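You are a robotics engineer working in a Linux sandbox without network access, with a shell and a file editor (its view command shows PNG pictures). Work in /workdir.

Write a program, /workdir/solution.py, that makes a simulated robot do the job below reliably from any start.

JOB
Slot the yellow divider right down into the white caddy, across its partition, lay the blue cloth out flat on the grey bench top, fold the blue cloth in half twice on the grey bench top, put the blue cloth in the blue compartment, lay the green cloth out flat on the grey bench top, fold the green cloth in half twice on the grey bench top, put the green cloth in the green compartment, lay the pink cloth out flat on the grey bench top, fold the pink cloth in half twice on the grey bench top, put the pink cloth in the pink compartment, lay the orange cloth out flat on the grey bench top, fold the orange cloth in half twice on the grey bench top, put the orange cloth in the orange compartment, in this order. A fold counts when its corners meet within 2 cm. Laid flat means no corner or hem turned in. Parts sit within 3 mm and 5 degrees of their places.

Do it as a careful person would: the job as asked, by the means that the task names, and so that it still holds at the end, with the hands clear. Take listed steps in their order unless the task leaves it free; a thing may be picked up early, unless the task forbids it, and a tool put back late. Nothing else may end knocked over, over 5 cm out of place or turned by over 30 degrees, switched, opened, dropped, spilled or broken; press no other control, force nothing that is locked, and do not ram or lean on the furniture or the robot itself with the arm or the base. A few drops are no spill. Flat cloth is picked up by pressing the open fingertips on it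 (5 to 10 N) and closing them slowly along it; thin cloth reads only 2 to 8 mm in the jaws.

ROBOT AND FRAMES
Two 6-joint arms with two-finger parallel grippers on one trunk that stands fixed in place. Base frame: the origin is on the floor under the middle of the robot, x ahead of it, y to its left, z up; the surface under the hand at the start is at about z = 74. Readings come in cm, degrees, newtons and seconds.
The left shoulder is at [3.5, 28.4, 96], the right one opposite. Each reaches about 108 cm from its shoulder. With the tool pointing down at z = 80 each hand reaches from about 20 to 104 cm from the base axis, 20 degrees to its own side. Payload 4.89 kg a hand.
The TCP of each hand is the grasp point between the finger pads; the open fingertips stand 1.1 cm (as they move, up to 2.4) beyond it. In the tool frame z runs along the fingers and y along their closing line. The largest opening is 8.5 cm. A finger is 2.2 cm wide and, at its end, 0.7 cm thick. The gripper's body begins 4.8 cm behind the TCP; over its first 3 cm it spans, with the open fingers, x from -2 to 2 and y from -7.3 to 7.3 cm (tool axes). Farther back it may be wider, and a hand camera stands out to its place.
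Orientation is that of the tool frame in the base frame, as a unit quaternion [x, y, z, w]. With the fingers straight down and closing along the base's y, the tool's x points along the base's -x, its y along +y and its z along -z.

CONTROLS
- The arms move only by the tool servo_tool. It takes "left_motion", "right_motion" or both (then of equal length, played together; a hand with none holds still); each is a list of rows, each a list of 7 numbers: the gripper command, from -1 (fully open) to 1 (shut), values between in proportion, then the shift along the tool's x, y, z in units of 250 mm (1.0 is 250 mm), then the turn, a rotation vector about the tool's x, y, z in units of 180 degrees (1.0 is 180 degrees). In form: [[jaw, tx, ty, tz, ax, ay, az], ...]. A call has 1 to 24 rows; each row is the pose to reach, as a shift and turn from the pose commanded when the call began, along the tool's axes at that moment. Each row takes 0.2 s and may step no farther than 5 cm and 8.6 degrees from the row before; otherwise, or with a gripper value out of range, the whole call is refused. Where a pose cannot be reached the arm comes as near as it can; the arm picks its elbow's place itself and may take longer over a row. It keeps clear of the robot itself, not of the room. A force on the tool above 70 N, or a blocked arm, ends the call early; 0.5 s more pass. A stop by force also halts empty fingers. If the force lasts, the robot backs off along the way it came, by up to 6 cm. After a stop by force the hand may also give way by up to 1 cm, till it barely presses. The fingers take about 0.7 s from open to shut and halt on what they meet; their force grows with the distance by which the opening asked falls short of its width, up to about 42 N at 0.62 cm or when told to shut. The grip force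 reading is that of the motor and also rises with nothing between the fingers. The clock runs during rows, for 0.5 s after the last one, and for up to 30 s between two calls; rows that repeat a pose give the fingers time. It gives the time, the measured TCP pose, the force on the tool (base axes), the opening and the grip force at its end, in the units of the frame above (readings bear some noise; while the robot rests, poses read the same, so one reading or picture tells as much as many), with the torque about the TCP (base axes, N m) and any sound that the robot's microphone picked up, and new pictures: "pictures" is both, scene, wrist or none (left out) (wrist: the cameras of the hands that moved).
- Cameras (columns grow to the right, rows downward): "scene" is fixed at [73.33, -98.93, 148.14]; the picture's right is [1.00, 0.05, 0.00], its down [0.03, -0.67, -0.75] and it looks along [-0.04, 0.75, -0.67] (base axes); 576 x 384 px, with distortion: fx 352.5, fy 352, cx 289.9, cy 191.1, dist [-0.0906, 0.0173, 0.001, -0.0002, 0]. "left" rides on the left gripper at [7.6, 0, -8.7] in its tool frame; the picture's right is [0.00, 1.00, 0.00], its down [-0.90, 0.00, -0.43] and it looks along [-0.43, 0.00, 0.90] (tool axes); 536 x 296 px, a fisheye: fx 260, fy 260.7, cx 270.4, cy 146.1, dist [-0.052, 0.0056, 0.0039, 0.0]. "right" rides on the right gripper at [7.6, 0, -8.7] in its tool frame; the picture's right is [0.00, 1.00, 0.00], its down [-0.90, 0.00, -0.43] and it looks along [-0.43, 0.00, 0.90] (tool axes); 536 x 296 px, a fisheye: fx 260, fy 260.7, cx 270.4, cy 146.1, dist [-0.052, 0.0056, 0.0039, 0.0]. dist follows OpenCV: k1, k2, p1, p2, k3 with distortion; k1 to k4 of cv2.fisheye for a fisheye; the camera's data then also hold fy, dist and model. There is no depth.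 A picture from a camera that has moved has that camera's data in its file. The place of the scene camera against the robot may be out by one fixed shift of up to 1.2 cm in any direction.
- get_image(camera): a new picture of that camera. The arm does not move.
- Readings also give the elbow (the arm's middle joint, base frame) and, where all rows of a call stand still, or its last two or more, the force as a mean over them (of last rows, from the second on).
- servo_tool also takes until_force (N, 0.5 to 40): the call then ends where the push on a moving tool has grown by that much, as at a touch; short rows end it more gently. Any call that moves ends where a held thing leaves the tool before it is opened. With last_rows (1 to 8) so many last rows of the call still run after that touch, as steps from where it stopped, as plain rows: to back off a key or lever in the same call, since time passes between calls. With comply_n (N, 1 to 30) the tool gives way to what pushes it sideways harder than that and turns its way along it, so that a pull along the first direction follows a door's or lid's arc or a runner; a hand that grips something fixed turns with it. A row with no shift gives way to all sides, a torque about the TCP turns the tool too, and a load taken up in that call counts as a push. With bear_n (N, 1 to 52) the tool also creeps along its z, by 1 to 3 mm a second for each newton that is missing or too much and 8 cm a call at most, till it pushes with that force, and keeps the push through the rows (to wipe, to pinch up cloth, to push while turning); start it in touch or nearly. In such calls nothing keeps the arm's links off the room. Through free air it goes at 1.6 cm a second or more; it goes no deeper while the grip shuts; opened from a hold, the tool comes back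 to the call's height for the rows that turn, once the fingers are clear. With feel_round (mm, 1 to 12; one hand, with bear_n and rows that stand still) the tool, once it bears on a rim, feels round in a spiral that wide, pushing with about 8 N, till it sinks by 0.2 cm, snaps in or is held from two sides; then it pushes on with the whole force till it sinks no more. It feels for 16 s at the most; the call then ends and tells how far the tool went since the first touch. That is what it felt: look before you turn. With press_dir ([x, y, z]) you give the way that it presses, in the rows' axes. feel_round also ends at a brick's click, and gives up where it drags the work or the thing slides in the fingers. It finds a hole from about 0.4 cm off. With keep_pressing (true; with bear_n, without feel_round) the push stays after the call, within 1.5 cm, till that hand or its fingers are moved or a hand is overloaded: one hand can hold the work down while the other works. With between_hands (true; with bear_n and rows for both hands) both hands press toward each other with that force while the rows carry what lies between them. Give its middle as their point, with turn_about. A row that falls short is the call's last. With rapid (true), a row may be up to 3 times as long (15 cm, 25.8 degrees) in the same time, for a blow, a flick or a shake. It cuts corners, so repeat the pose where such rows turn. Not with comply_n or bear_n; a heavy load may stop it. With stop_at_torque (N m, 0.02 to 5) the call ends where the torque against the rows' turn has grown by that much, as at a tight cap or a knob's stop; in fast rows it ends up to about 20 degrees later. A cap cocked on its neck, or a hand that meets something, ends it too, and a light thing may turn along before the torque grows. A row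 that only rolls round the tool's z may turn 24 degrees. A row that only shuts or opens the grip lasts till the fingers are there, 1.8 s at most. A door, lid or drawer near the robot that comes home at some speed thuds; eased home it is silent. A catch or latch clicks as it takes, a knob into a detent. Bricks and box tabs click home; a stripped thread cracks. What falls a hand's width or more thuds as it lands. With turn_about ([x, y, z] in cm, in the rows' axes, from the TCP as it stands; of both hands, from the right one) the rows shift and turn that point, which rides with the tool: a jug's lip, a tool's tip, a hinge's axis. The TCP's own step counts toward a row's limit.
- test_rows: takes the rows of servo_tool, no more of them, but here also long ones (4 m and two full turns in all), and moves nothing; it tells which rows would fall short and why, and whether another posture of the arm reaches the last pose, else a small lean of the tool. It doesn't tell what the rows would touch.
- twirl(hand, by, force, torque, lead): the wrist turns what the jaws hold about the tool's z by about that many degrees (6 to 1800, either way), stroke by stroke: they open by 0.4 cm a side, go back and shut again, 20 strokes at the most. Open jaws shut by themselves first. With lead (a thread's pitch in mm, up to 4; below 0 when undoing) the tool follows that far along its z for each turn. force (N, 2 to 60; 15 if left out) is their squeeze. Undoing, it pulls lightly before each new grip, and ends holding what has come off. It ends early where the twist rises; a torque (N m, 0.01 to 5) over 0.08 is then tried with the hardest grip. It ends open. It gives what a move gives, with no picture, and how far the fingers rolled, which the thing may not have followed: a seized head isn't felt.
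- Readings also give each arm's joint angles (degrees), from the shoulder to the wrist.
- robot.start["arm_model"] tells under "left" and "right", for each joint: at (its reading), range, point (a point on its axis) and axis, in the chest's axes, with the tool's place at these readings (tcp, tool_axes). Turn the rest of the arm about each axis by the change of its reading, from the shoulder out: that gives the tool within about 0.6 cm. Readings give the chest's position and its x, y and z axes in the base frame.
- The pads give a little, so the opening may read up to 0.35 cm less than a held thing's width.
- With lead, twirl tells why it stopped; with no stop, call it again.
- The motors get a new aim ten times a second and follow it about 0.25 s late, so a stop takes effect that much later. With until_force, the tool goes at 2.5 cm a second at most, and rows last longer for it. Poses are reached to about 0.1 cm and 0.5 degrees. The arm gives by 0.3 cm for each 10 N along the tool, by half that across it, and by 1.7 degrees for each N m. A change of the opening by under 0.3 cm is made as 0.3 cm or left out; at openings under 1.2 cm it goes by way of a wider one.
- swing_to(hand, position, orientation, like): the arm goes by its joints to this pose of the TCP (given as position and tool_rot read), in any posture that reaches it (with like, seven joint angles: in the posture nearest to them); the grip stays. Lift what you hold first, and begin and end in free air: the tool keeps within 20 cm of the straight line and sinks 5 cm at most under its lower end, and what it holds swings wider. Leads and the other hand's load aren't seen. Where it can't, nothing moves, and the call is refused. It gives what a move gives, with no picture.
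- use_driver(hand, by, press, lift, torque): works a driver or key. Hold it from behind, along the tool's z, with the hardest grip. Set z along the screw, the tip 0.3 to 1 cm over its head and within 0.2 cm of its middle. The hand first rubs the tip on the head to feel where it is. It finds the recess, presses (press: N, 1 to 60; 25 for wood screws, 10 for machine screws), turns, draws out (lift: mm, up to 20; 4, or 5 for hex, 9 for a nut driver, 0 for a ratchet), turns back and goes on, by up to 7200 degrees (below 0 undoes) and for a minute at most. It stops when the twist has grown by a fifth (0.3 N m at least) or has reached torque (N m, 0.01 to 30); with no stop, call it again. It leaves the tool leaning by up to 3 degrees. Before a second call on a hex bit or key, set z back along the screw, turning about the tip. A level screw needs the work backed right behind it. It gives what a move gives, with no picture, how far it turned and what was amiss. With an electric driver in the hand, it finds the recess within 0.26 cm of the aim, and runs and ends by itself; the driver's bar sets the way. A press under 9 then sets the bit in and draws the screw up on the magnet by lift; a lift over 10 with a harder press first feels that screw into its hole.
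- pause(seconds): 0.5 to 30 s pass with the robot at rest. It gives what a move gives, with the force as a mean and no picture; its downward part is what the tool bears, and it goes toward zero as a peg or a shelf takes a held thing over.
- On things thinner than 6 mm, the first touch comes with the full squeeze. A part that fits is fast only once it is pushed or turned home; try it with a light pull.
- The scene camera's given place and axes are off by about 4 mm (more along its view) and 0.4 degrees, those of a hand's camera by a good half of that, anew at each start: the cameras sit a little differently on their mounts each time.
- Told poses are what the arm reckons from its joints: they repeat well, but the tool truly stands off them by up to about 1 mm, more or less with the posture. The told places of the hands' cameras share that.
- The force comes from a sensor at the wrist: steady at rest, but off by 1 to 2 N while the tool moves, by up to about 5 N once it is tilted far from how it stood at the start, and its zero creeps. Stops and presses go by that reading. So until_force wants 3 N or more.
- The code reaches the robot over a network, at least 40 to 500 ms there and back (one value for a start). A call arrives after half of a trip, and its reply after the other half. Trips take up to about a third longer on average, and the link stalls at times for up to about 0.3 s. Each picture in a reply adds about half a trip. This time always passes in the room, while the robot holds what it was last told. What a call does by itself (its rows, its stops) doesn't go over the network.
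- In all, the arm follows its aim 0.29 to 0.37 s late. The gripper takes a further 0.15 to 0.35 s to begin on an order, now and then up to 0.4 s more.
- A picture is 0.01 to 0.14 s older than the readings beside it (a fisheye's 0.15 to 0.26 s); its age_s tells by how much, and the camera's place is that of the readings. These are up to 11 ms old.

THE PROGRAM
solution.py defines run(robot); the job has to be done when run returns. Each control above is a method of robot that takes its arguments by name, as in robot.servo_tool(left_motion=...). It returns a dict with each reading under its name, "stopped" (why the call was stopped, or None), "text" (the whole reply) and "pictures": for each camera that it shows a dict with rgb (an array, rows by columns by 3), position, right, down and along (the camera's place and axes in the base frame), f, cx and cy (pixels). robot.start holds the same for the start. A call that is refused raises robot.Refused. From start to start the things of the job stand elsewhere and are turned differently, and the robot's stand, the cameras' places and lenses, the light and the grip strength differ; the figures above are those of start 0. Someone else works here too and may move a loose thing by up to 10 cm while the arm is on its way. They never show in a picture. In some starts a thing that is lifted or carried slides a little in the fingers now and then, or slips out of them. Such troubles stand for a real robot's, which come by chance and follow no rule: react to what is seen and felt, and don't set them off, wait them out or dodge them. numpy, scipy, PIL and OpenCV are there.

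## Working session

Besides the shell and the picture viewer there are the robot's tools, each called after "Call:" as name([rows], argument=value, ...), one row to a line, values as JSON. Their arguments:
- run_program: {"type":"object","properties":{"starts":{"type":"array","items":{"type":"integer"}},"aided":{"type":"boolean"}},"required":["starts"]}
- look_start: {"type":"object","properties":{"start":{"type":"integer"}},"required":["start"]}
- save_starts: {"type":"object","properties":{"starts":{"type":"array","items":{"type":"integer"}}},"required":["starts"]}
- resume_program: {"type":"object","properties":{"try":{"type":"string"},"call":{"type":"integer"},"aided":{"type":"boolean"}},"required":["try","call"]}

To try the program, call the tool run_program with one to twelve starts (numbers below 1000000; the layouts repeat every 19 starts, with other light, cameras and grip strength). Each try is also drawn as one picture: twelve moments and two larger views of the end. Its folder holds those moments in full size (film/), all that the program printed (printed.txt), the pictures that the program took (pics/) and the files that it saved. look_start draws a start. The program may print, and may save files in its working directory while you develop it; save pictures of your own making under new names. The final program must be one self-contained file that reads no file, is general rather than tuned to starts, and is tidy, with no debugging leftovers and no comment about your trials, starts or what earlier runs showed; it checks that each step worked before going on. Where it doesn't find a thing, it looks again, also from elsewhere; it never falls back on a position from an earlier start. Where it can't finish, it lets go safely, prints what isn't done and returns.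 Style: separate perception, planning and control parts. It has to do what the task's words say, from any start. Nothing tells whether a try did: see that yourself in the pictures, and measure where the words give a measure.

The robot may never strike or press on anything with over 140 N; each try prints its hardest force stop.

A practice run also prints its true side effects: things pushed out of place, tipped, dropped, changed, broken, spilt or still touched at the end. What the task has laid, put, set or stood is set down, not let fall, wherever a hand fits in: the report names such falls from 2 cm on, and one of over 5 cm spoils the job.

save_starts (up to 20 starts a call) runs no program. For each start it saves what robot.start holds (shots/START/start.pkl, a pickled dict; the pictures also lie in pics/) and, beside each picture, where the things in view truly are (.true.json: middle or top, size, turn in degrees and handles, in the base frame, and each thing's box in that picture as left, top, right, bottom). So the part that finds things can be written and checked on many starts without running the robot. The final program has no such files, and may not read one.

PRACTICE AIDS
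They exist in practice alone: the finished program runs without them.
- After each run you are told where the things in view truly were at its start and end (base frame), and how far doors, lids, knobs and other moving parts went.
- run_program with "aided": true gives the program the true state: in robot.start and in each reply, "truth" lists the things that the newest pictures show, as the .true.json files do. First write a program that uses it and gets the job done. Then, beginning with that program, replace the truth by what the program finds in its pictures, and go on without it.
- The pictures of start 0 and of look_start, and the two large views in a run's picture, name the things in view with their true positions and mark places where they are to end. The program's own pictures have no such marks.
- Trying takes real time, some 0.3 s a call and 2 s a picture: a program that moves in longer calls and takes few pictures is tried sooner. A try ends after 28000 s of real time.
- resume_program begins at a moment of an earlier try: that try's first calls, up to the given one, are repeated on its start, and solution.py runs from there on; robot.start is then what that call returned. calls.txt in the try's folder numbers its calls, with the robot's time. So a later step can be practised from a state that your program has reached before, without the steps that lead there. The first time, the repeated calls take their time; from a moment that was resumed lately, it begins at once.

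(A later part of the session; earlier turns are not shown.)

```bash
cd /workdir && cat src/p4_clothplan.py
```

```text
# ---- handling the divider --------------------------------------------------------------

DIVIDER_GRIP = np.array([-1.9, 0.0, 2.3])  # beside the middle, so that the fingers clear the partition


def divider_grip(divider, opening=0.0):
    return Pose(divider.to_base(DIVIDER_GRIP), divider.yaw, -divider.dip, opening)


def divider_seat(caddy):
    return Placed(caddy.to_base([0, 0, DIVIDER_SIZE[2] / 2]), wrap(caddy.yaw, 180))


def slotting(seat):
    """The hand's poses that work the divider in, weaving so that it finds its way: first the far end into its slot,
    then the near end, then the notch over the partition."""
    rim = CADDY_HEIGHT - CADDY_FLOOR
    along, across = np.eye(5)[:2]
    about_end = np.array([0, 0.5, 0, -np.degrees(1 / DIVIDER_SIZE[0]), 0])

    def weave(first, last, way, swings):
        line = np.linspace(first, last, len(swings))
        return [(x, 0, z, 0, dip) + swing * way for (x, z, dip), swing in zip(line, swings)]

    points = [(-0.3, 0, rim + 1.8, 0, 3.5),
              *weave((-0.3, rim + 1.05, 3.5), (-0.3, rim + 0.4, 3.5), across, [0.25, -0.25] * 3),
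              *weave((-0.15, rim + 0.2, 3.5), (0.5, rim - 0.8, 3.5), across,
                     [0.25, -0.25] * 3 + [0.17, -0.12, 0.07, 0]),
              *weave((0.5, rim - 0.8, 3), (0.65, rim - 0.8, -0.3), about_end,
                     np.linspace(0.15, 0.5, 43) * np.sin(np.linspace(0, 7 * np.pi, 43))),
              *weave((0.3, rim / 2 + 0.15, 0), (0.3, rim / 2 - 0.6, 0), along, [0.3, -0.3] * 3 + [0]),
              (0.3, 0, -0.4, 0, 0)]
    return [divider_grip(Placed(seat.to_base(point[:3]), seat.yaw + point[3], point[4])) for point in points]


# ---- handling cloth --------------------------------------------------------------------

SMALL_BITE, LARGE_BITE = 2.7, 3.6  # the openings from which a cloth is pinched up
CLAMP_DEPTH = 2.3  # how far the fingers reach into a cloth from its side
RELEASE = 2.4  # the opening that lets go of a folded cloth
OFF_EDGE = 1.55  # how far from the edge the middle of a finger passes along it
LEANS = ((60, 0), (54, 0), (54, 8), (52, 15), (48, 22), (48, 30))  # tilts and splays at the edge, the best first


@dataclass(frozen=True)
class Track:
    """A straight way over a surface for one hand, or for two side by side."""
    origin: np.ndarray
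    way: np.ndarray
    yaws: dict
    sense: float = 0.0  # 1 where the left hand keeps to the left of the way, -1 where the right one does
    span: float = 0.0
    splay: float = 0.0  # how far two hands lean away from each other

    def at(self, along, height, tilt=0.0, opening=0.0):
        """The hands' poses at a point of the track; with a positive tilt the wrists go ahead."""
        poses = {}
        for hand, yaw in self.yaws.items():
            outward = self.sense * SIDE[hand] * leftward(self.way)
            xy = self.origin[:2] + along * self.way + outward * self.span / 2
            poses[hand] = touching(xy, self.origin[2] + height, yaw, opening, tilt * self.way + self.splay * outward)
        return poses

    def moved(self, middle, by, ahead):
        """The track turned by an angle, with its origin so far ahead of a place."""
        way = direction(heading(self.way) + by)
        return replace(self, origin=middle + ahead * at_height(way, 0), way=way,
                       yaws={hand: yaw + by for hand, yaw in self.yaws.items()})

    def spanning(self, span):
        return replace(self, span=span, splay=float(np.clip(2 * (19 - span), 0, 16)))


def raised(poses, by):
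    return {hand: pose.raised(by) for hand, pose in poses.items()}


def abreast(tracks, along, height, tilt, opening=0.0):
    """The poses of hands that each follow a track of their own."""
    return {hand: pose for track in tracks for hand, pose in track.at(along, height, tilt, opening).items()}


class Plan:
    def landmarks(self, reach):
        """The stages by which to judge whether the arms can carry the plan out."""
        raise NotImplementedError

    def suits(self, reach):
        return reach.allows(*self.landmarks(reach))


@dataclass(frozen=True)
class Laying(Plan):
    """How a cloth is taken up, hung from the hands and laid down along a track, up to the track's origin."""
    grips: dict
    track: Track
    free: float  # how far the cloth hangs below the fingertips
    drag: float  # how far its end is drawn over the surface
    tilt: float
    height: float = 0.3

    def hanging(self):
        return self.track.at(-self.free - self.drag - 2, self.free + 2.5)

    def ascent(self, reach):
        lifts = [{hand: pose.raised(share * (self.free + 1.5)).but(opening=0.0) for hand, pose in self.grips.items()}
                 for share in (1, 0.75, 0.5, 0.25)]
        return [next(filter(reach.allows, lifts), lifts[-1]), self.hanging()]

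    def descent(self):
        at, free = self.track.at, self.free
        return [at(-free - self.drag, free), at(-free - self.drag / 2, free - 1.5), at(-free, free - 3),
                at(-1.5, 3, self.tilt), at(0, self.height, self.tilt)]

    def retreat(self, opening):
        return self.track.at(0.3 + self.tilt / 12, self.height + 3.6 - self.tilt / 16, self.tilt, opening)

    def landmarks(self, reach):
        return [self.grips, *self.ascent(reach), *self.descent()[::2], self.retreat(RELEASE)]

    def suits(self, reach):
        stages = [reach.with_rests(stage) for stage in self.landmarks(reach)]
        return reach.allows(*stages) and reach.passes(*stages[1:3])


class Draping(Laying):
    """A laying that lets the cloth down beside the bench and draws it over the edge, so that no hem is stubbed."""

    def hanging(self):
        return self.track.at(-self.drag, self.free + 2.5, self.tilt / 2)

    def descent(self):
        return [self.track.at(along, self.height + above, self.tilt)
                for along, above in ((-self.drag, 1), (5 - self.drag, 0), (0, 0))]


@dataclass(frozen=True)
class Sliding(Plan):
    """How the hands press their open fingertips on a cloth and slide it over the bench, from stop to stop."""
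    stops: list

    def approach(self):
        return [raised(self.stops[0], above) for above in (1.5, 0.5, 0)]

    def push(self):
        rows = []
        for first, last in zip(self.stops, self.stops[1:]):
            count = 3 + int(max(norm(last[hand].xy - first[hand].xy) for hand in first) / 1.3)
            rows += [{hand: first[hand].toward(last[hand], share) for hand in first}
                     for share in np.linspace(0, 1, count)]
        return rows

    def landmarks(self, reach):
        return [raised(self.stops[0], 7), *self.stops, raised(self.stops[-1], 7)]


@dataclass(frozen=True)
class Clamping(Plan):
    """How the hands reach under the corners that overhang the bench's edge, and clamp all layers there.

    Each hand's track begins where its fingertips are to hold the cloth, and leads out of the cloth.
    The jaws read more than LEAST_HOLD where they have all layers. OVERHANGS are tried in turn till they do:
    a limp layer wants little overhang, and a short one much.
    """
    tracks: list
    tilt: float
    splay: float  # leans the hands over the bench, away from the robot's trunk

    def approach(self):
        return {hand: pose.but(position=pose.position - 4.7 * pose.axes[:, 2]) for hand, pose in self.entry().items()}

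    def entry(self, share=1.0, sunk=1.0, swing=0.0):
        tracks = [replace(track, splay=self.splay) for track in self.tracks]
        poses = abreast(tracks, -share * (self.tilt - 34) / 20, -0.3 - sunk * (3.9 - self.splay / 45), self.tilt,
                        self.OPENING * share)
        outward = swing * (0.4 - self.splay / 35) + sunk * self.splay / 75
        return {hand: pose.at(pose.xy - [outward, 0]) for hand, pose in poses.items()}

    def closing(self):
        """The lower fingers rise under the drooping cloth and swing out with it; only then the upper ones come down."""
        rising = (0.9, 0.75), (0.8, 0.5, 0.6), (0.7, 0.3, 1), (0.55, 0.15, 1)
        shutting = (0.4, 0.15, 0.5), (0.24, 0.15), (0.24, 0.15), (0, 0), (0, 0)
        return [self.entry(*point) for point in rising + shutting]

    def landmarks(self, reach):
        return [self.approach(), self.entry(), *self.ascent(), *self.descent(), self.retreat()]

    def suits(self, reach):
        return reach.allows(*self.landmarks(reach), gap=-np.inf)


@dataclass(frozen=True)
class Flipping(Clamping):
    """Turns one end of a cloth over, on a slack arc, onto the other end."""
    goals: list  # the hands' tracks at the other end
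    spin: float

    OPENING, LEAST_HOLD, OVERHANGS = 6.2, 0.185, (2.05, 1.5, 2.6)

    def on_arc(self, share, height, spun, along=0.0, opening=0.0):
        poses = {}
        for track, goal in zip(self.tracks, self.goals):
            (hand,), radius = track.yaws, norm(goal.origin - track.origin) / 2
            first, last = (way.at(along - 0.6 * height, height * radius, tilt, opening)[hand]
                           for way, tilt in ((replace(track, splay=self.splay), self.tilt), (goal, 52)))
            poses[hand] = first.toward(last, share).spun(SIDE[hand] * spun * self.spin)
        return poses

    def ascent(self):
        arc = (0.05, 0.25, 0.15), (0.14, 0.5, 0.3), (0.4, 0.88, 0.5), (0.5, 1, 0.63)
        return [self.on_arc(*point) for point in arc]

    def descent(self):
        return [self.on_arc(*point) for point in ((0.72, 0.7, 0.8), (0.9, 0.35, 0.93), (1, 0.12, 1))]

    def retreat(self):
        return self.on_arc(1, 0.15, 1, 4.5, RELEASE)


class Turning(Flipping):
    """Turns a whole cloth over: lifts it, lets it down beside the bench and draws it back over the edge."""

    LEAST_HOLD, OVERHANGS = 0.115, (2.05, 1.45)

    def ascent(self):
        lifting, hanging = [(0.05, 0.25, 0.15), (0.1, 0.6, 0.3), (0.05, 1.3, 0.5)], [(-0.05, 1.95, 0.6)] * 4
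        return [self.on_arc(*point) for point in (*lifting, *hanging, (-0.05, 1, 0.6), (0.4, 0.85, 0.7))]


@dataclass(frozen=True)
class Stowing(Clamping):
    """Hangs a folded cloth from its four own corners, carries it over the caddy's walls and lays it down."""
    start: Track  # the hand's track, turned toward the cloth's diagonal
    goal: Track  # the same in the compartment

    OPENING, LEAST_HOLD, OVERHANGS = 7.2, 0.3, (2.3, 2.9, 1.7)
    SKEW = 27  # how far that track is turned
    FREE = 15.0  # how far the cloth hangs below the fingertips

    def on(self, track, *point):
        return {hand: pose.swung(self.SKEW + self.splay / 3) for hand, pose in track.at(*point).items()}

    def ascent(self):
        clear = self.FREE + DIVIDER_SIZE[2] + 2.5
        return [*(self.on(self.start, *point) for point in ((-2, 5, 45), (-7, 13, 25), (-7, clear, 25))),
                self.on(self.goal, 3 - self.FREE, clear, 25)]

    def descent(self):
        landing = [(ahead - self.FREE, self.FREE - down, 25) for ahead, down in ((2, -0.3), (3.6, 1.9), (7.7, 4.8))]
        return [self.on(self.goal, *point) for point in (*landing, (-2.3, 4.3, 30), (-1.9, 2.3, 30))]

    def retreat(self):
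        return self.on(self.goal, 1.7, 6, 30, RELEASE)


def in_order(options):
    return [plan for _, plan in sorted(options, key=lambda option: option[0])]


def work_spot(room, edge):
    """The place by the bench's edge, nearly ahead of the robot, that has the most room for the flat cloth."""
    def cost(spot):
        return room.crowding(rectangle(spot, edge.yaw, CLOTH_SIDE + 2, CLOTH_SIDE + 3)) + spot[1] ** 2 / 8

    return min((edge.to_base([CLOTH_SIDE / 2 + 3, along, 0]) for along in range(-14, 15)), key=cost)


def place_aside(spot, room):
    """A free place behind the work spot."""
    return min((spot + [26, shift, 0] for shift in range(-15, 26, 5)),
               key=lambda place: room.crowding(rectangle(place, 0, 22, 22)))


@dataclass(frozen=True)
class Bite:
    """A pinch beside a corner that holds one of its sides level."""
    place: np.ndarray
    side: np.ndarray  # the way that side runs
    inward: np.ndarray
    opening: float

    @classmethod
    def beside(cls, corner, forward, z, opening):
        side, other = (corner.ahead, corner.behind) if forward else (corner.behind, corner.ahead)
        inward = leftward(side) if forward else -leftward(side)
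        depth = opening / 2 + 0.45
        narrowing = np.clip(depth * (other @ side) / max(other @ inward, 0.3), -0.5, 2.0)
        place = corner.tip + (opening - 0.8 + narrowing) * side + depth * inward
        return cls(at_height(place, z), side, inward, opening)


def two_hand_spreads(bites, spot, reach, room):
    """The ways to spread a cloth by the hem between two bites, the easiest first. That hem ends nearest the robot."""
    free = CLOTH_SIDE - bites[0].opening - 0.4
    options = []
    for order, flips, lean in itertools.product((1, -1), ((0, 0), (0, 1), (1, 0)), (0, 10, 18)):
        held = dict(zip(HANDS, bites[::order]))
        chord = held["right"].place - held["left"].place
        swing = wrap(heading(chord) + 90)
        yaws = {hand: SIDE[hand] * (180 * flip - 90) for hand, flip in zip(HANDS, flips)}
        track = Track(spot, direction(180), yaws, -1).spanning(np.clip(norm(chord) - 1.5, 9, 19))
        grips = {}
        for hand, bite in held.items():
            yaw = yaws[hand] + swing + wrap(heading(bite.side) - heading(SIDE[hand] * chord))
            apart = -lean * direction(yaw) * (direction(yaw) @ bite.side)
            grips[hand] = touching(bite.place, bite.place[2], yaw, bite.opening, apart)
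        if abs(swing) < 125 and reach.allows(grips):
            cost = abs(swing) + 60 * sum(flips) + 2 * lean + 15 * order - 8 * min(reach.gap(grips), 5)
            track = track.moved(spot, 0, free - CLOTH_SIDE / 2)
            options += [(cost - 3 * tilt - 8 * drag, Laying(grips, track, free, drag, tilt))
                        for tilt, drag in itertools.product((30, 15, 0), (7, 4, 2))]
    return in_order(options)


def one_hand_spreads(bites, spot, reach, room):
    """The ways to hang a cloth from one of some bites and lay it down again, the easiest first."""
    half = CLOTH_SIDE / np.sqrt(2)
    free = 2 * half - 5
    beds = [(spot + [2, shift, 0], bearing) for bearing in (-115, -90, -65, 65, 90, 115) for shift in (-5, 0, 5, 10)]
    costs = [room.crowding(rectangle(middle, bearing, 2 * half + 12, 20)) + norm(middle - spot)
             + abs(abs(bearing) - 90) / 6 for middle, bearing in beds]
    options = []
    for hand, bite, lean, facing in itertools.product(HANDS, bites, (0, 15, -15), (1, -1)):
        yaw = wrap(heading(facing * bite.side), about=reach.bearing(hand, bite.place))
        grips = {hand: touching(bite.place, bite.place[2], yaw, bite.opening, lean * direction(yaw))}
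        if reach.allows(grips, raised(grips, 7)):
            for cost, (middle, bearing) in zip(costs, beds):
                by = wrap(yaw + bearing - heading(bite.inward), about=reach.bearing(hand, middle)) - yaw
                track = Track(middle, bite.inward, {hand: yaw}).moved(middle, by, free - half)
                options.append((cost + abs(by) / 15 + abs(lean), Laying(grips, track, free, 4, 30)))
    return in_order(options)


def pair_promise(cloth, first, second, laid):
    """How likely two corners, anticlockwise in this order, are the two ends of a hem that isn't turned in."""
    chord = second.tip - first.tip
    run = (second.place - first.place) % cloth.perimeter
    bends = [abs(wrap(heading(way) - heading(chord))) for way in (first.ahead, -second.behind)]
    doubt = ((max(norm(chord) - CLOTH_SIDE - 0.5, 0) / 1.5) ** 2 + (max(run - CLOTH_SIDE - 1, 0) / 7) ** 2
             + (max(CLOTH_SIDE - 3 - run, 0) / 3.5) ** 2 + (max(max(bends) - 45, 0) / 30) ** 2)
    if cloth.opened > 0.72:
        doubt += 2 * np.clip(CLOTH_SIDE - 0.8 - norm(chord), 0, 2) + 2 * (1 - cross(unit(chord), laid))
    return np.sqrt(first.promise * second.promise) * (np.exp(-doubt / 2) + 0.02) * (13 < norm(chord) < 33)


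def spreads(cloth, spot, reach, room, shunned, laid, most_hands, opening):
    """The ways to open a cloth out, the most promising first.

    They keep off the shunned places. 'laid' is the way that the cloth was last laid down, or zero.
    """
    hull = cv2.convexHull(np.float32(cloth.outline))[:, 0]
    corners, lifted = [], laid.any()
    for corner in cloth.corners():
        promise = corner.promise + (0.15 if lifted else 0.02) * corner.pointed * (depth_inside(hull, corner.tip) < 1)
        promise *= 0.05 ** sum(norm(corner.tip - place) < 5 for place in shunned)
        corners.append(replace(corner, promise=promise / (1 + room.crowding(rectangle(corner.tip, 0, 5, 5)) / 4)))
    choices = [(-corner.promise * (0.03 if lifted else 0.2) * min(norm(corner.tip - cloth.middle) / 14, 1.2),
                (one_hand_spreads, corner, corner)) for corner in corners]
    if most_hands == 2:
        choices += [(-pair_promise(cloth, *pair, laid), (two_hand_spreads, *pair))
                    for pair in itertools.permutations(corners, 2)]
    for planner, first, second in in_order(choice for choice in choices if choice[0] < 0):
        bites = Bite.beside(first, True, spot[2], opening), Bite.beside(second, False, spot[2], opening)
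        if all(room.fingers_fit(bite.place) for bite in bites):
            plans = (plan for plan in planner(bites, spot, reach, room) if plan.suits(reach))
            yield from itertools.compress(plans, (rank in (0, 1, 3, 6, 10, 15) for rank in range(16)))


def pressing(lie, inward, span):
    """The poses of two hands whose open fingertips stand side by side on a flat cloth, so far inward of a place."""
    yaws = {hand: lie.yaw - 90 * SIDE[hand] for hand in HANDS}
    return Track(lie.to_base([inward, 0, 0]), direction(lie.yaw), yaws, 1, span).at(0, 0.2, 0, 8.0)


def danglings(frame, spot, edge):
    """The ways to let the near half of a cloth hang over the bench's edge, where all that is turned in falls open,
    and to draw it back by its far hem."""
    far = Placed(at_height(frame[2:].mean(0), spot[2]), heading(leftward(frame[2] - frame[3])))
    for staying in (12, 15):
        lies = [Placed(edge.to_base([inward, edge.to_own(spot)[1], 0]), edge.yaw)
                for inward in (staying, CLOTH_SIDE + 1.5)]
        yield Sliding([pressing(lie, -5.8, np.clip(norm(frame[2] - frame[3]) - 4.5, 16, 21)) for lie in (far, *lies)])


def smoothings(frame, k, reach):
    """The ways to stroke a corner out with the opening fingers: one holds the cloth, the other pushes on."""
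    way = unit(frame[k] - frame[k - 2])
    options = []
    for hand, half in itertools.product(HANDS, (90, -90)):
        yaw = wrap(heading(way) + half)
        track = Track(at_height(frame[k] - 6 * way, reach.bench_z), way, {hand: yaw})
        stops = [track.at(0.6 * (opening - 1.5), 0.2, -3.5, opening) for opening in np.linspace(1.5, FULL_OPENING, 4)]
        options.append((abs(yaw) - SIDE[hand] * way[1], Sliding(stops)))
    return in_order(options)


def first_folds(frame, spot, edge):
    """The ways to lift the flat cloth by its midline and lay it down doubled."""
    opening = 3.4
    midline = (frame[0] + frame[3] - frame[1] - frame[2]) / 2
    swing = heading(midline) - 90
    line = Track(at_height(frame.mean(0), spot[2]), direction(swing), {hand: swing - 90 * SIDE[hand] for hand in HANDS},
                 1, norm(midline) - 3.8)
    for tilt, inward, outward in itertools.product((35, 20, 5), (20, 17, 14.5), (4, 2.5)):
        track = line.moved(edge.to_base([inward, edge.to_own(spot)[1], 0]), edge.yaw - swing, 0)
        yield Draping(line.at(0, 0, 0, opening), track, (CLOTH_SIDE - opening) / 2, inward + outward, tilt, 1.6)


def lie_of(frame, z):
    """The middle of a frame's first side, facing the opposite side."""
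    return Placed(at_height(frame[:2].mean(0), z), heading(frame[2:].mean(0) - frame[:2].mean(0)))


def squared(frame):
    """The frame of a flat cloth that has the same first side."""
    return np.vstack([frame[:2], frame[1::-1] + CLOTH_SIDE * leftward(unit(frame[1] - frame[0]))])


def berths(frame, overhang, edge, room, reach, planner):
    """The places at which a frame's first side overhangs the bench's edge, the best for a planner first."""
    corners = lie_of(frame, 0).to_own(at_height(frame, 0))
    options = []
    for along in np.arange(-10, 22.1, 2):
        berth = edge.to_base(corners + [-overhang, along, 0])[:, :2]
        plan = next((plan for plan in planner(berth) if plan.suits(reach)), None)
        if plan:
            hands = rectangle(berth[2:].mean(0), edge.yaw, 8, norm(berth[3] - berth[2]) + 21)
            crowding = room.crowding(berth + [overhang + 2.3, 0]) + room.crowding(hands) / 3
            detour = abs(along) / 4 + abs((berth - frame)[:, 1].mean()) / 2
            options.append((crowding + detour + plan.splay - plan.tilt, berth))
    return in_order(options)


def unbent(frame, berth):
    """The frame of a cloth that lies about a berth, with its corners in that order and its overhang straightened."""
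    frame = min((np.roll(frame, k, 0) for k in range(4)), key=lambda rolled: norm(rolled - berth).sum())
    sides = frame[:2] - frame[:1:-1]
    lengths = np.maximum(norm(sides), norm(berth[:2] - berth[:1:-1]))
    return np.vstack([frame[:1:-1] + unit(sides) * lengths[:, None], frame[2:]])


def has_berthed(frame, berth):
    off = (frame - berth)[:2]
    return abs(off[:, 0].mean()) < 0.35 and (abs(off) < [0.8, 2.0]).all()


def slidings(frame, berth, reach, leading):
    """The ways to slide a cloth to a berth: a flat one with both hands, a folded one with one hand, whose fingers stand
    along a long cloth and across a square one."""
    lie, goal = lie_of(frame, reach.bench_z), lie_of(berth, reach.bench_z)
    if norm(frame[1] - frame[0]) > 0.75 * CLOTH_SIDE:
        return [Sliding([pressing(place, 8.6, 19) for place in (lie, goal)])]
    is_long = norm(frame[2] - frame[1]) > 0.75 * CLOTH_SIDE
    inward, yaw, opening, thickness = (CLOTH_SIDE / 2, 90, 8.0, 0.4) if is_long else (6.8, 0, 6.0, 0.7)
    options = []
    for hand, half, laps in itertools.product(HANDS, (0, 180), (0, -1, 1)):
        by = wrap(goal.yaw - lie.yaw) + 360 * laps
        midway = wrap(lie.yaw + yaw + half + by / 2, about=reach.bearing(hand, lie.position))
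        first, last = (touching(place.to_base([inward, 0, 0]), reach.bench_z + thickness, midway + share * by, opening)
                       for place, share in ((lie, -0.5), (goal, 0.5)))
        turned = last.at((first.xy + last.xy) / 2)
        options.append((2 * abs(by) + abs(midway) + 100 * (hand != leading),
                        Sliding([{hand: pose} for pose in (first, turned, last)])))
    return in_order(options)


def side_track(hand, corner, other, margin, depth, z):
    """The track of a hand that lies on its side and holds a cloth so deep, so far from a corner toward another."""
    along = unit(other - corner)
    outward = SIDE[hand] * leftward(along) * np.sign(along[0])
    way = unit(outward - along / 9)
    yaws = {hand: wrap(heading(way) - 90 * SIDE[hand])}
    return Track(at_height(corner + margin * along - depth * outward, z), way, yaws, -1)


def clamp_margin(corner, edge):
    """How far from an overhanging corner the middle of a finger passes."""
    return -edge.to_own(at_height(corner, 0))[0] - OFF_EDGE


def flippings(kind, corners, places, edge, aside=0.0):
    """The ways to turn two overhanging corners over onto two places, or a little aside of them.

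    They slip on a little as the fingers open, so they are put down short.
    """
    depth, z = min(CLAMP_DEPTH, norm(corners[1] - corners[0]) / 2 - 3.75), edge.position[2]
    for (tilt, splay), spin in itertools.product(LEANS, (150, 140)):
        tracks, goals = [], []
        for hand, corner, place in zip(HANDS, corners, places + aside * max(1 - splay / 20, 0)):
            margin = clamp_margin(corner, edge)
            tracks.append(side_track(hand, corner, place, margin, depth, z))
            goals.append(side_track(hand, place, corner, margin + 0.15 + splay / 28, depth + 0.3, z))
        yield kind(tracks, tilt, splay, goals, spin)


def turnings(frame, edge):
    places = edge.to_base(edge.to_own(at_height(frame[:2], 0)) * [0, 1, 0] + [CLOTH_SIDE + 3, 0, 0])
    return flippings(Turning, frame[:2], places[:, :2], edge)


def second_folds(frame, edge, open_side):
    """The upper layers are laid a little toward the open side, since they draw back as the cloth is put away."""
    return flippings(Flipping, frame[:2], frame[:1:-1], edge, 0.45 * open_side)


def stowings(frame, edge, hand, caddy, colour, reach):
    """The ways to take a folded cloth by the overhanging corner on a hand's side and lay it in its compartment.

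    That corner ends by the caddy's outer wall, which is lower than the divider.
    """
    k, label = HANDS.index(hand), LABELS[colour]
    track = side_track(hand, frame[k], frame[3 - k], clamp_margin(frame[k], edge), CLAMP_DEPTH + 0.3, edge.position[2])
    start = track.moved(track.origin, SIDE[hand] * Stowing.SKEW, 0)
    lie = Placed(at_height(frame.mean(0), edge.position[2]), heading(frame[k] - frame[k + 2]))
    for lean, end in itertools.product(LEANS, (-1, 1)):
        bed = Placed(caddy.to_base([*label, 0]), caddy.yaw + heading([end, np.sign(label[1])]))
        by = wrap(bed.yaw - lie.yaw, about=reach.bearing(hand, bed.position) - start.yaws[hand])
        yield Stowing([track], *lean, start, start.moved(bed.to_base(lie.to_own(start.origin)), by, 0))
```

```bash
cd /workdir && cat src/p2_cloth.py
```

```text
# ---- the cloths and the room on the bench ----------------------------------------------

@dataclass
class Corner:
    """A corner of a cloth's outline."""
    tip: np.ndarray
    ahead: np.ndarray  # the way its side runs, anticlockwise round the cloth
    behind: np.ndarray  # the way its other side runs
    place: float  # how far along the outline it lies
    promise: float  # how much it looks like one of the cloth's own four corners, lying flat
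    pointed: float  # 1 for a right or sharp angle, less for a blunt one


class Cloth:
    """A cloth's outline as seen from above."""

    STEP = 0.2

    def __init__(self, outline, top):
        self.top = top
        outline = ndimage.gaussian_filter1d(outline, 1.5, axis=0, mode="wrap")
        run = np.r_[0, np.cumsum(norm(np.roll(outline, -1, 0) - outline))]
        self.perimeter = run[-1]
        places = np.arange(0, self.perimeter, self.STEP)
        self.outline = np.stack([np.interp(places, run[:-1], c, period=self.perimeter) for c in outline.T], -1)
        self.area = area(self.outline)
        self.opened = self.area / CLOTH_SIDE ** 2
        self.middle = centroid(self.outline)
        outward = -leftward(unit(np.roll(self.outline, -2, 0) - np.roll(self.outline, 2, 0)))
        self.whole = bool(top.read(top.seen, self.outline + 0.5 * outward).min() > 0.5)
        beside, beyond = (top.read(top.hsv[..., 2], self.outline + gap * outward) for gap in (0.7, 2.0))
        self.shadow = np.clip(1 - beside / (beyond + 1e-6), 0, 0.3)

    def stretch_of(self, index, start, end):
        """The indices of the outline between two distances from one of its points."""
        return (index + np.round(np.linspace(start, end, int(abs(end - start) / self.STEP) + 1) / self.STEP)
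                ).astype(int) % len(self.outline)

    def corners(self):
        reach = int(1.6 / self.STEP)
        ahead = np.roll(self.outline, -reach, 0) - self.outline
        before = self.outline - np.roll(self.outline, reach, 0)
        bend = np.degrees(np.arctan2(cross(before, ahead), (before * ahead).sum(1)))
        peaks = (bend > 30) & (bend == ndimage.maximum_filter1d(bend, 2 * reach + 1, mode="wrap"))
        return [self.corner_at(index) for index in np.flatnonzero(peaks)]

    def corner_at(self, index):
        lines, straight, roughness = [], [], 0.0
        for sense in (1, -1):
            near = self.outline[self.stretch_of(index, 0.8 * sense, 3.8 * sense)]
            point, way = fit_line(near)
            lines.append((point, way))
            roughness = max(roughness, cross(way, near - point).std())
            far = self.outline[self.stretch_of(index, 0.8 * sense, CLOTH_SIDE * sense)] - point
            astray = abs(cross(way, far)) > 0.25 + 0.08 * (far @ way)
            straight.append(0.8 + self.STEP * np.argmax(np.r_[astray, True]))
        (_, ahead), (_, behind) = lines
        angle = np.degrees(np.arctan2(cross(ahead, behind), ahead @ behind)) % 360
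        tip = crossing(*lines) if 60 < angle < 135 else self.outline[index]
        blunt = norm(tip - self.outline[index])
        shadow = self.shadow[self.stretch_of(index, -4, 4)].mean()
        doubt = (((angle - 90) / 14) ** 2 + (roughness / 0.11) ** 2 + (max(blunt - 0.4, 0) / 0.7) ** 2
                 + (max(shadow - 0.01, 0) / 0.04) ** 2 + (3 / min(straight)) ** 2)
        return Corner(tip if blunt < 1.2 else self.outline[index], ahead, behind, index * self.STEP,
                      float(1 / (1 + doubt / 3) ** 2), float(np.clip((145 - angle) / 45, 0, 1)))

    @cached_property
    def frame(self):
        """The corners of the four straight sides that fit the outline best, anticlockwise from the robot's side on."""
        box = rectangle(*bounding_box(self.outline))
        sides = []
        for a, b in zip(box, np.roll(box, -1, 0)):
            point, way = a, unit(b - a)
            share = (self.outline - a) @ way / norm(b - a)
            for tolerance in (1.2, 0.5, 0.3):
                near = (abs(cross(way, self.outline - point)) < tolerance) & (abs(share - 0.5) < 0.4)
                if near.sum() * self.STEP > 0.3 * norm(b - a):
                    point, way = fit_line(self.outline[near][np.argsort(share[near])])
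            sides.append((point, way))
        corners = np.array([crossing(sides[k - 1], sides[k]) for k in range(4)])
        return np.roll(corners, -np.argmin([way[1] for _, way in sides]), 0)

    @property
    def sides(self):
        return norm(np.roll(self.frame, -1, 0) - self.frame)

    def dent(self):
        """How far the outline strays from its frame."""
        return max(abs(depth_inside(self.outline, point)) for point in along_sides(self.frame, 12))

    def bluntness(self):
        """How wide the outline's tip is at each corner of the frame. From about 2 on, that corner is turned in."""
        widths = []
        for outward in unit(self.frame - np.roll(self.frame, 2, 0)):
            depth = self.outline @ outward
            widths.append(np.ptp(self.outline[depth > depth.max() - 0.5] @ leftward(outward)))
        return np.array(widths)

    def corner_faults(self):
        """By how much each corner falls short of lying flat; zero or less if it isn't turned in."""
        gaps = np.array([-depth_inside(self.outline, corner) for corner in self.frame])
        return np.maximum(gaps - 1.0, (self.bluntness() - 2.05) / 2)

    def unevenness(self):
        """The same for the whole outline."""
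        return max(3 * (CLOTH_SIDE - 1.0 - self.sides.min()), self.dent() - 1.0, *self.corner_faults())

    def is_nearly_flat(self):
        return self.opened > 0.76 or self.opened > 0.66 and self.dent() < 3

    def near_hem_is_open(self):
        return self.sides[0] > CLOTH_SIDE - 1.5 and self.bluntness()[:2].max() < 2.8

    def stagger(self, toward):
        """How far apart the layers of a folded cloth end at the corner that lies toward a direction."""
        before, corner, after = np.roll(self.frame, 1 - np.argmax(self.frame @ toward), 0)[:3]
        near = self.outline[norm(self.outline - corner) < 9]
        ways = unit(corner - before), unit(corner - after)
        tips = [near[np.argmax(near @ (outward + 0.25 * along))] for outward, along in (ways, ways[::-1])]
        return float(norm(tips[0] - tips[1]))

    def first_fold_error(self, crease):
        """By how much the outline falls short of that of a well doubled cloth; zero or less if the corners meet."""
        stagger = max(self.stagger(sense * leftward(crease) - crease) for sense in (1, -1))
        widths, lengths = np.sort(self.sides).reshape(2, 2)
        return max(lengths[1] - CLOTH_SIDE - 0.8, CLOTH_SIDE - 1.5 - lengths[0], widths[1] - CLOTH_SIDE / 2 - 0.75,
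                   widths[1] - widths[0] - 1.0, stagger - 1.8, self.dent() - 1.3)

    def rumple(self):
        """How sharply the shade changes well inside the outline, as it does round a flap that lies on top."""
        slope = ndimage.gaussian_gradient_magnitude(np.log(self.top.rgb.sum(-1) + 1e-3), 1.5) / self.top.cell
        inner = ndimage.binary_erosion(self.top.filled(self.outline), iterations=round(3.1 / self.top.cell))
        return float(np.percentile(slope[inner], 97)) if inner.any() else np.inf

    def second_fold_error(self, open_corner):
        """The same for a cloth that is folded twice."""
        return max(abs(self.sides - CLOTH_SIDE / 2).max() - 1.15, self.stagger(open_corner) - 1.7, self.dent() - 1.5,
                   10 * (self.rumple() - 0.19))


def fit_line(points):
    """A point on the line through the points, and the way that they run along it."""
    middle = points.mean(0)
    way = np.linalg.svd(points - middle, full_matrices=False)[2][0]
    return middle, way if way @ (points[-1] - points[0]) >= 0 else -way


def crossing(first, second):
    (p, u), (q, v) = first, second
    return p + u * cross(q - p, v) / cross(u, v)


def find_cloth(view, colour, z, near, ignore=None):
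    """The cloth of a colour near a place, or None. What lies in the polygon 'ignore' is left out."""
    top = TopView(view, z, near, 30, 0.12)
    wanted = ~top.filled(ignore) if ignore is not None else True
    core = top.mask(colour) & wanted
    rough = top.outlines(core, 45)
    if not rough:
        return None
    patch = top.filled(rough[0])
    hue, saturation = COLOURS[colour][0], np.median(top.hsv[..., 1][patch & core])
    mask = (abs(wrap(top.hsv[..., 0] - hue)) < COLOURS[colour][1] + 4) & (top.hsv[..., 1] > 0.5 * saturation)
    mask &= ndimage.binary_dilation(patch, iterations=12) & wanted
    return Cloth(top.outlines(ndimage.binary_closing(mask | patch & ndimage.binary_erosion(patch, iterations=4),
                                                     iterations=2), 0)[0], top)


def stowing_error(view, caddy, colour):
    """By how much a cloth falls short of lying folded within its compartment. Its outline takes in its label."""
    middle = caddy.to_base([*LABELS[colour], 0.3])
    cloth = find_cloth(view, colour, middle[2], middle)
    if cloth is None or not label_covered(view, caddy, colour):
        return np.inf
    farthest = abs(caddy.to_own(at_height(cloth.outline, middle[2]))[:, :2] - LABELS[colour]).max()
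    return max(farthest - 9.9, cloth.sides.max() - 16.5, 10 * (cloth.rumple() - 0.185))


def places_in_caddy(view, caddy, colour):
    """The places, clear of the caddy's walls, that show a cloth's colour; those off its own label first."""
    places = [place for label in sorted(LABELS, key=lambda label: label == colour) for place in on_label(label, 5)]
    return [caddy.to_base(place) for place in places
            if view.share_of(colour, caddy.to_base(at_height(along_sides(rectangle(place, 0, 3, 3), 3), 0.5))) > 0.8]


def measure_edge(view, rough_x, z):
    """The bench's edge, from the steepest fall in brightness about a rough guess, or None. Its x axis points inward."""
    if rough_x <= 0:
        return None
    rough = Placed(np.array([rough_x, 0.0, z]), 0.0)
    grid = np.stack(np.meshgrid(np.arange(-4, 4.01, 0.1), np.arange(-25, 25.01, 0.5), indexing="ij"), -1)
    points = rough.to_base(at_height(grid, 0))
    pixels = view.project(points)
    hsv = cv2.cvtColor(view.sample(pixels), cv2.COLOR_RGB2HSV)
    rise = ndimage.gaussian_filter(hsv[..., 2] * (1 - hsv[..., 1]), (1.5, 1), order=(1, 0))
    bare = (view.sees(pixels) & ~view.behind_fingers(pixels)).all(0) & (hsv[-25:, :, 1].mean(0) < 0.12)
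    found = points[rise.argmax(0), np.arange(len(bare)), :2][bare]
    point, way = np.median(found, 0) if len(found) else 0, direction(rough.yaw + 90)
    for tolerance in (1.0, 0.4, 0.2):
        near = abs(cross(way, found - point)) < tolerance
        if near.sum() < 25:
            return None
        point, way = fit_line(found[near])
    return Placed(at_height(crossing((point, way), (np.zeros(2), direction(0))), rough.position[2]), heading(way) - 90)


class BenchMap:
    """What covers the bench, kept up to date from the pictures."""

    CENTRE, HALF, CELL = (65.0, 0.0), 70, 0.5

    def __init__(self):
        steps = np.arange(int(2 * self.HALF / self.CELL) + 1) * self.CELL - self.HALF
        self.xy = self.CENTRE + np.stack(np.meshgrid(steps, steps, indexing="ij"), -1)
        self.known, self.blocked = np.zeros((2, len(steps), len(steps)), bool)
        self.cloths = {colour: self.known.copy() for colour in CLOTHS}
        self.solids = {}  # the outlines of the caddy and of the divider's stand

    def cells(self, polygon):
        points = np.round((polygon - self.xy[0, 0]) / self.CELL).astype(np.int32)[:, ::-1]
        return cv2.fillPoly(np.zeros(self.known.shape, np.uint8), [points.copy()], 1) > 0

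    def update(self, view, bench_z):
        top = TopView(view, bench_z, self.CENTRE, self.HALF, self.CELL)
        seen = top.seen & (norm(self.xy - view.position[:2]) < view.position[2] - bench_z)
        self.known |= seen
        bare, outside = seen.copy(), ~self.cells(self.solids["caddy"])
        for colour, layer in self.cloths.items():
            cloth = ndimage.binary_opening(top.mask(colour) & outside, iterations=2)
            layer[seen] = ndimage.binary_fill_holes(ndimage.binary_dilation(cloth, iterations=2))[seen]
            bare &= ~layer
        self.blocked[bare] = ((top.hsv[..., 1] > 0.14) | (top.hsv[..., 2] < 0.64))[bare]

    def near_edge(self):
        """Where, seen from the caddy toward the robot, the bench ends."""
        x, y = np.moveaxis(self.xy, -1, 0)
        counted = self.known & (abs(y) < 25) & (x < self.solids["caddy"][:, 0].min() + 3)
        mostly_floor = (self.blocked & counted).sum(1) > np.maximum(0.7 * counted.sum(1), 20 / self.CELL)
        return x[mostly_floor].max(initial=0)

    def place_of(self, colour):
        patches, count = ndimage.label(self.cloths[colour])
        sizes = np.bincount(patches.ravel())[1:] * self.CELL ** 2
        return self.xy[patches == 1 + np.argmax(sizes)].mean(0) if count and sizes.max() > 60 else None

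    def forget(self, colour):
        self.cloths[colour][:] = False

    def cloths_in(self, polygon):
        inside = self.cells(polygon)
        return [colour for colour, layer in self.cloths.items() if layer[inside].sum() * self.CELL ** 2 > 25]


class Room:
    """What is in one cloth's way on the bench: other cloths less so than hard things and the bench's end."""

    def __init__(self, bench, colour):
        self.bench = bench
        hard = [ndimage.binary_opening(bench.blocked | ~bench.known, iterations=2),
                bench.xy[..., 0] <= bench.near_edge(), *map(bench.cells, bench.solids.values())]
        soft = [layer for other, layer in bench.cloths.items() if other != colour]
        self.hindrance = np.float32(np.any(soft, 0) + 2.0 * np.any(hard, 0))

    def crowding(self, polygon):
        return self.hindrance[self.bench.cells(polygon)].sum() * self.bench.CELL ** 2

    def fingers_fit(self, place):
        return (self.crowding(rectangle(place, 0, 8, 8)) < 110 and place[0] > self.bench.near_edge() + 3
                and all(depth_inside(outline, place) < -3.2 for outline in self.bench.solids.values()))
```

```bash
cd /workdir && cat src/p6_hands.py; cat src/p5_control.py
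```

```text
class Hands:
    """What the hands do over the bench."""

    def __init__(self, arms, reach):
        self.arms, self.reach = arms, reach

    def route(self, *stages):
        """The way to the first of some stages and on through the others; a hand that has no part in them rests."""
        now = self.arms.poses()
        route = self.reach.route(now, stages[0]) + [self.reach.with_rests(stage, now) for stage in stages[1:]]
        moving = [hand for hand in HANDS
                  if hand in stages[0] or not all(self.arms.is_at(hand, stage[hand]) for stage in route)]
        return [{hand: stage[hand] for hand in moving} for stage in route]

    def travel(self, *stages):
        self.arms.follow(self.route(*stages))

    def find(self, plans):
        """The first of some plans that the arms can carry out, or None."""
        likely = itertools.islice((plan for plan in plans if plan.suits(self.reach)), 40)
        return next((plan for plan in likely if self.arms.can_follow(self.route(*plan.landmarks(self.reach)))), None)

    def choose(self, plans):
        plan = self.find(plans)
        if plan is None:
            raise Trouble("the arms cannot get at it")
        return plan

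    def lifts(self, hands, *heights):
        return [raised(self.arms.poses(hands), height) for height in heights]

    def holding(self, least=0.02):
        return [hand for hand in HANDS if self.arms.opening[hand] == 0 and self.arms.width(hand) > least]

    def check_hold(self, hands, least=0.02):
        if len(self.holding(least)) < len(hands):
            raise Trouble("the fingers hold nothing")

    def feel(self, hand, point, yaw, above=1.2, press=4):
        """Presses the shut fingertips on a surface at about a point. Gives the surface's height."""
        pose = touching(point, point[2], yaw)
        self.travel({hand: pose.raised(above)})
        self.arms.move([{hand: pose.raised(-1.0)}], step=0.25, until_force=press)
        self.arms.move(self.lifts([hand], 0, 0, 0), bear_n=press)
        return self.arms.pose(hand).tips[2]

    # ---- the divider ----

    def take(self, hand, grip):
        self.arms.follow([{hand: grip}], step=0.5, until_force=8)
        self.arms.shut([hand])
        self.check_hold([hand])

    def carry(self, hand, goal):
        """Lifts what a hand holds straight up to a goal's height, and takes it there."""
        self.arms.follow([{hand: self.arms.pose(hand).at(z=goal.position[2])}, {hand: goal}, {hand: goal}], step=2)
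        self.check_hold([hand])

    def slot(self, hand, seat):
        """Works the held divider down toward its seat. Gives how far above it the divider has stopped."""
        self.arms.move([{hand: pose} for pose in slotting(seat)], step=0.3, until_force=18)
        self.check_hold([hand])
        return self.arms.pose(hand).position[2] - divider_grip(seat).position[2]

    def put_back(self, hand, grip):
        self.carry(hand, grip.raised(7))
        self.arms.move([{hand: grip}], step=0.4, until_force=8)

    # ---- cloth ----

    def pinch(self, poses):
        """Presses the open fingertips on cloth, shuts them along it and lifts a little."""
        self.travel(*(raised(poses, height) for height in (0.9, 0.4, 0.18)))
        self.arms.shut(poses, rows=int(1.4 * max(pose.opening for pose in poses.values()) + 0.6), bear_n=7)
        self.arms.move(self.lifts(poses, 0.25, 0.3, 0.35, 0.5, 3))
        self.check_hold(poses, 0.04)

    def lay(self, plan, opening=RELEASE):
        """Lays the hanging cloth down and lets go of it."""
        self.check_hold(plan.grips)
        self.arms.follow(plan.descent(), step=2.7)
        self.arms.open(plan.grips, opening)
        self.arms.move([plan.retreat(opening)], step=2)

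    def spread(self, plan):
        """Lifts a cloth till it hangs free, and lays it down along the plan's track."""
        self.pinch(plan.grips)
        self.arms.follow(plan.ascent(self.reach), step=4)
        self.lay(self.stretch(plan) if len(plan.grips) == 2 else plan, 1.5)

    def stretch(self, plan):
        """Draws the hands apart till the cloth between them is just taut. Gives the plan for that span."""
        widest = replace(plan, track=plan.track.spanning(1.3 * CLOTH_SIDE))
        self.arms.move([widest.hanging()], step=0.2, until_force=3)
        left, right = self.arms.poses().values()
        return replace(plan, track=plan.track.spanning(norm(left.tips - right.tips) - 0.4))

    def slide(self, plan):
        self.travel(*plan.approach())
        self.arms.follow(plan.push(), bear_n=5)

    def fold(self, plan):
        self.pinch(plan.grips)
        self.arms.follow(plan.ascent(self.reach), step=2.7)
        self.lay(plan)

    def clamp(self, plan):
        """Clamps the overhanging corners and lifts them. Where a layer is missed, it backs out and gives False."""
        self.travel(plan.approach())
        self.arms.move([plan.entry()], step=0.5, until_force=8)
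        if not all(self.arms.is_at(*item) for item in plan.entry().items()):
            raise Trouble("the fingers did not get under it")
        self.arms.follow(plan.closing())
        if len(self.holding(plan.LEAST_HOLD)) < len(plan.tracks):
            self.arms.follow([*plan.closing()[-3::-1], plan.entry(), plan.approach()], step=2)
            return False
        self.arms.follow(plan.ascent(), step=2.7)
        return True

    def put_down(self, plan):
        """Lays the clamped cloth down and draws the fingers out."""
        self.check_hold(plan.retreat())
        self.arms.follow(plan.descent(), step=2)
        self.arms.open(plan.retreat(), RELEASE)
        self.arms.move([plan.retreat()], step=1)

    def let_go(self, spot):
        """Opens and clears the hands. A cloth that hangs from them is first laid down about a spot."""
        held = self.arms.poses(self.holding())
        if any(pose.tips[2] > spot[2] + 5 for pose in held.values()):
            shift = spot - np.mean([pose.tips for pose in held.values()], 0)
            stages = [{hand: self.reach.drawn_in(hand, pose.but(position=pose.position + by))
                       for hand, pose in held.items()}
                      for by in (at_height(shift, 0) - [7, 0, 0], shift + [7, 0, 2])]
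            self.arms.move(self.route(*stages), step=2.7)
        self.arms.open(HANDS, 3.0)
        self.arms.move([{hand: self.reach.drawn_in(hand, now.raised(8)) for hand, now in self.arms.poses().items()}])


class Lookout:
    """Takes the hands' cameras to where they are needed, and keeps what they have shown."""

    def __init__(self, hands):
        self.hands, self.arms, self.reach = hands, hands.arms, hands.reach
        self.bench = BenchMap()
        self.caddy = None
        self.bare_labels = set(CLOTHS)
        self.hand = "right"  # the leading hand, which is the one on the caddy's side

    @property
    def z(self):
        return self.reach.bench_z

    def look_from(self, hand, pose):
        pose = self.reach.drawn_in(hand, pose)
        self.arms.move(self.hands.route({hand: pose}, {hand: pose}))
        return self.arms.look(hand)

    def look_down(self, xy, height):
        """Takes a picture from over a place, with the leading hand where it can get there."""
        options = {hand: self.reach.lookout(hand, xy, self.z + height, self.arms.pose(hand).yaw) for hand in HANDS}
        hand = min(HANDS, key=lambda hand: options[hand][0] + 5 * (hand != self.hand))
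        view = self.look_from(hand, options[hand][1] or self.reach.rest(hand))
        if self.caddy:
            self.bench.update(view, self.z)
        return view

    def search(self, name, spot, first_views):
        """Gives what 'spot' finds in the first picture that shows it, looking over the whole bench if need be."""
        further = (self.look_down(xy, 50) for xy in ((60, -40), (75, -15), (45, -15), (45, 25), (75, 25)))
        for view in itertools.chain(first_views, further):
            found = spot(view)
            if found:
                return found, view
        raise Trouble(f"the {name} is nowhere to be seen")

    def note_caddy(self, caddy):
        self.caddy = caddy
        self.bench.solids["caddy"] = rectangle(caddy.position, caddy.yaw, CADDY_SIDE + 2, CADDY_SIDE + 2)

    def see_caddy(self):
        caddy, view = self.search("caddy", lambda view: spot_caddy(view, self.z),
                                  [self.look_down(self.caddy.position[:2], 42)])
        if self.bare_labels:
            self.note_caddy(measure_caddy([view], caddy, self.bare_labels)[0])
        elif norm(caddy.position - self.caddy.position) > 1.5:
            self.note_caddy(caddy)
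        return view

    def survey(self):
        """Finds the caddy, and from it the bench's height and the true place of the leading hand's camera."""
        self.note_caddy(self.search("caddy", lambda view: spot_caddy(view, self.z), [self.arms.look("scene")])[0])
        self.hand = min(HANDS, key=lambda hand: norm(self.caddy.position - self.reach.base[hand]))
        views, side = [self.see_caddy()], SIDE[self.hand]
        for inward, height, yaw, lean in ((8, 32, 90, -22), (0, 20, 0, -18), (-4, 30, -90, -22), (34, 30, -90, 8)):
            place = self.caddy.position[:2] - [0, side * inward]
            views.append(self.look_from(self.hand, viewpoint(place, self.z + height, -side * yaw, lean)))
        caddy, _ = measure_caddy(views, self.caddy, calibrate=True, height_leeway=5)
        floor = self.hands.feel(self.hand, caddy.to_base([*LABELS["blue"], 0]), 0.0)
        caddy, self.arms.mount_error[self.hand] = measure_caddy(
            views, Placed(at_height(caddy.position, floor), caddy.yaw), calibrate=True)
        self.note_caddy(caddy)
        self.reach.bench_z = floor - CADDY_FLOOR
        return views

    def see_divider(self):
        """Measures the caddy, and the divider in its stand."""
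        views = self.survey()
        divider, _ = self.search("upright divider", lambda view: spot_divider(view, self.z + 5.8), views)
        divider = measure_divider(views, replace(divider, yaw=wrap(divider.yaw, 180)))
        self.bench.solids["stand"] = rectangle(divider.position, divider.yaw, *STAND_SIZE)
        return divider

    @cached_property
    def edge(self):
        """The bench's near edge."""
        views = (self.look_down(np.array([self.bench.solids["caddy"][:, 0].min() - nearer, y]), 32)
                 for nearer, y in ((0, 0), (0, 15), (10, 0)))
        edge, _ = self.search("bench's edge", lambda view: measure_edge(view, self.bench.near_edge(), self.z), views)
        self.reach.bench_x = edge.position[0]
        return edge

    def see_cloth(self, colour, height, thickness, near=None):
        """Looks at a cloth, from elsewhere if need be, till its whole outline shows. None if it isn't on the bench."""
        elsewhere = [(55, 0), (75, 25), (75, -25), (50, 35)]
        cloth = None
        for _ in range(7):
            near = self.bench.place_of(colour) if near is None else near
            if near is None and not elsewhere:
                break
            near = elsewhere.pop(0) if near is None else near
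            view = self.look_down(near, height)
            cloth = find_cloth(view, colour, self.z + thickness, near, self.bench.solids["caddy"])
            if cloth and cloth.whole:
                break
            near, height = cloth and cloth.middle, min(height + 5, 55)
        return cloth


# ======================================================================================
# Control
# ======================================================================================

class Arms:
    """Moves the hands through poses of the base frame, and takes pictures."""

    MOST_ROWS = 24

    def __init__(self, robot):
        self.robot = robot
        self.reply = robot.start
        self.opening = {hand: self.width(hand) if self.width(hand) > 1.0 else 0.0 for hand in HANDS}
        self.tint = {}
        self.mount_error = {}

    def width(self, hand):
        return min(self.reply[f"{hand}_gripper_width"], FULL_OPENING)

    def pose(self, hand):
        axes = Rotation.from_quat(self.reply[f"{hand}_tool_rot"]).as_matrix()
        joints = self.reply[f"{hand}_joint angles"]
        return Pose.of(self.reply[f"{hand}_position"], axes, SIDE[hand] * (joints[-1] - joints[0]), self.opening[hand])

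    def poses(self, hands=HANDS):
        return {hand: self.pose(hand) for hand in hands}

    def view_of(self, camera, picture):
        if camera not in self.tint:
            self.tint[camera] = View.tint_of(picture)
        return View(picture, self.tint[camera], self.mount_error.get(camera))

    def look(self, camera):
        return self.view_of(camera, self.robot.get_image(camera=camera)["pictures"][camera])

    def jaw_command(self, opening):
        return 1 - 2 * np.clip(opening, LEAST_OPENING, FULL_OPENING) / FULL_OPENING if opening > 0.01 else 1.0

    def rows(self, paths):
        """The controls' arguments for equally long lists of poses, one row for each."""
        motions = {}
        for hand, now in self.poses(paths).items():
            rows, turned = motions.setdefault(f"{hand}_motion", []), np.zeros(3)
            for pose in paths[hand]:
                short = Rotation.from_matrix(now.axes.T @ pose.axes).as_rotvec() / np.pi
                long = short - 2 * unit(short)
                turned = short if norm(short - turned) <= norm(long - turned) else long
                shift = now.axes.T @ (pose.position - now.position) / 25.0
                rows.append(np.r_[self.jaw_command(pose.opening), shift, turned].tolist())
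        return motions

    def paths(self, stages, step, step_turn=8.0):
        """Divides the straight ways between stages into rows. Each stage gives poses for the same hands."""
        paths = {hand: [pose] for hand, pose in self.poses(stages[0]).items()}
        for stage in stages:
            legs = {hand: (paths[hand][-1], stage[hand]) for hand in paths}
            count = int(np.ceil(max(max(norm(b.position - a.position) / step, a.angle_to(b) / step_turn, 1)
                                    for a, b in legs.values())))
            for hand, (a, b) in legs.items():
                paths[hand] += [a.toward(b, (row + 1) / count) for row in range(count)]
        return {hand: path[1:] for hand, path in paths.items()}

    def can_follow(self, stages):
        """Asks the robot whether the arms would get through the stages."""
        paths = {hand: path[:self.MOST_ROWS] for hand, path in self.paths(stages, 100, 120).items()}
        try:
            reply = self.robot.test_rows(**self.rows(paths))
        except self.robot.Refused:
            return True
        return not any(f"{hand} hand would fall short" in reply for hand in HANDS)

    def play(self, paths, **options):
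        """Plays equally long lists of poses. Gives why it stopped, or None."""
        try:
            self.reply = self.robot.servo_tool(**self.rows(paths), **options)
        except self.robot.Refused as refusal:
            raise Trouble(f"a move was refused ({refusal})") from refusal
        for hand, path in paths.items():
            self.opening[hand] = path[-1].opening
        return self.reply["stopped"]

    def move(self, stages, step=4.5, **options):
        """Moves hands together along straight lines through stages. Gives why it stopped, or None."""
        paths = self.paths(stages, step)
        while any(paths.values()):
            part = {hand: path[:self.MOST_ROWS] for hand, path in paths.items()}
            stopped, done = self.play(part, **options), self.MOST_ROWS
            if stopped and "left the tool" in stopped and any(self.opening[hand] > 0 for hand in part):
                done = int(np.argmin(sum(norm([pose.position for pose in path] - self.pose(hand).position)
                                         for hand, path in part.items())))
            elif stopped:
                return stopped
            elif "bear_n" not in options and not self.arrive({hand: path[-1] for hand, path in part.items()}, step):
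                return "a hand fell short of its goal"
            paths = {hand: path[done:] for hand, path in paths.items()}
        return None

    def is_at(self, hand, goal):
        now = self.pose(hand)
        return norm(now.position - goal.position) < 1.0 and abs(now.yaw - goal.yaw) + abs(now.lean - goal.lean) < 5

    def arrive(self, goals, step):
        """Whether the hands are at their goals, or get there at a second go."""
        if not all(self.is_at(*item) for item in goals.items()):
            self.play({hand: path[:self.MOST_ROWS] for hand, path in self.paths([goals] * 2, step).items()})
        return all(self.is_at(*item) for item in goals.items())

    def follow(self, stages, **options):
        """A move that has to reach its end."""
        stopped = self.move(stages, **options)
        if stopped:
            raise Trouble(stopped)

    def shut(self, hands, rows=3, **options):
        """Shuts the fingers in even steps, with the hands at rest."""
        return self.play({hand: [now.but(opening=width) for width in
                                 (*np.linspace(now.opening, LEAST_OPENING, rows), 0.0, 0.0)]
                          for hand, now in self.poses(hands).items()}, **options)

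    def open(self, hands, opening):
        self.play({hand: [now.but(opening=opening)] * 2 for hand, now in self.poses(hands).items()})
```

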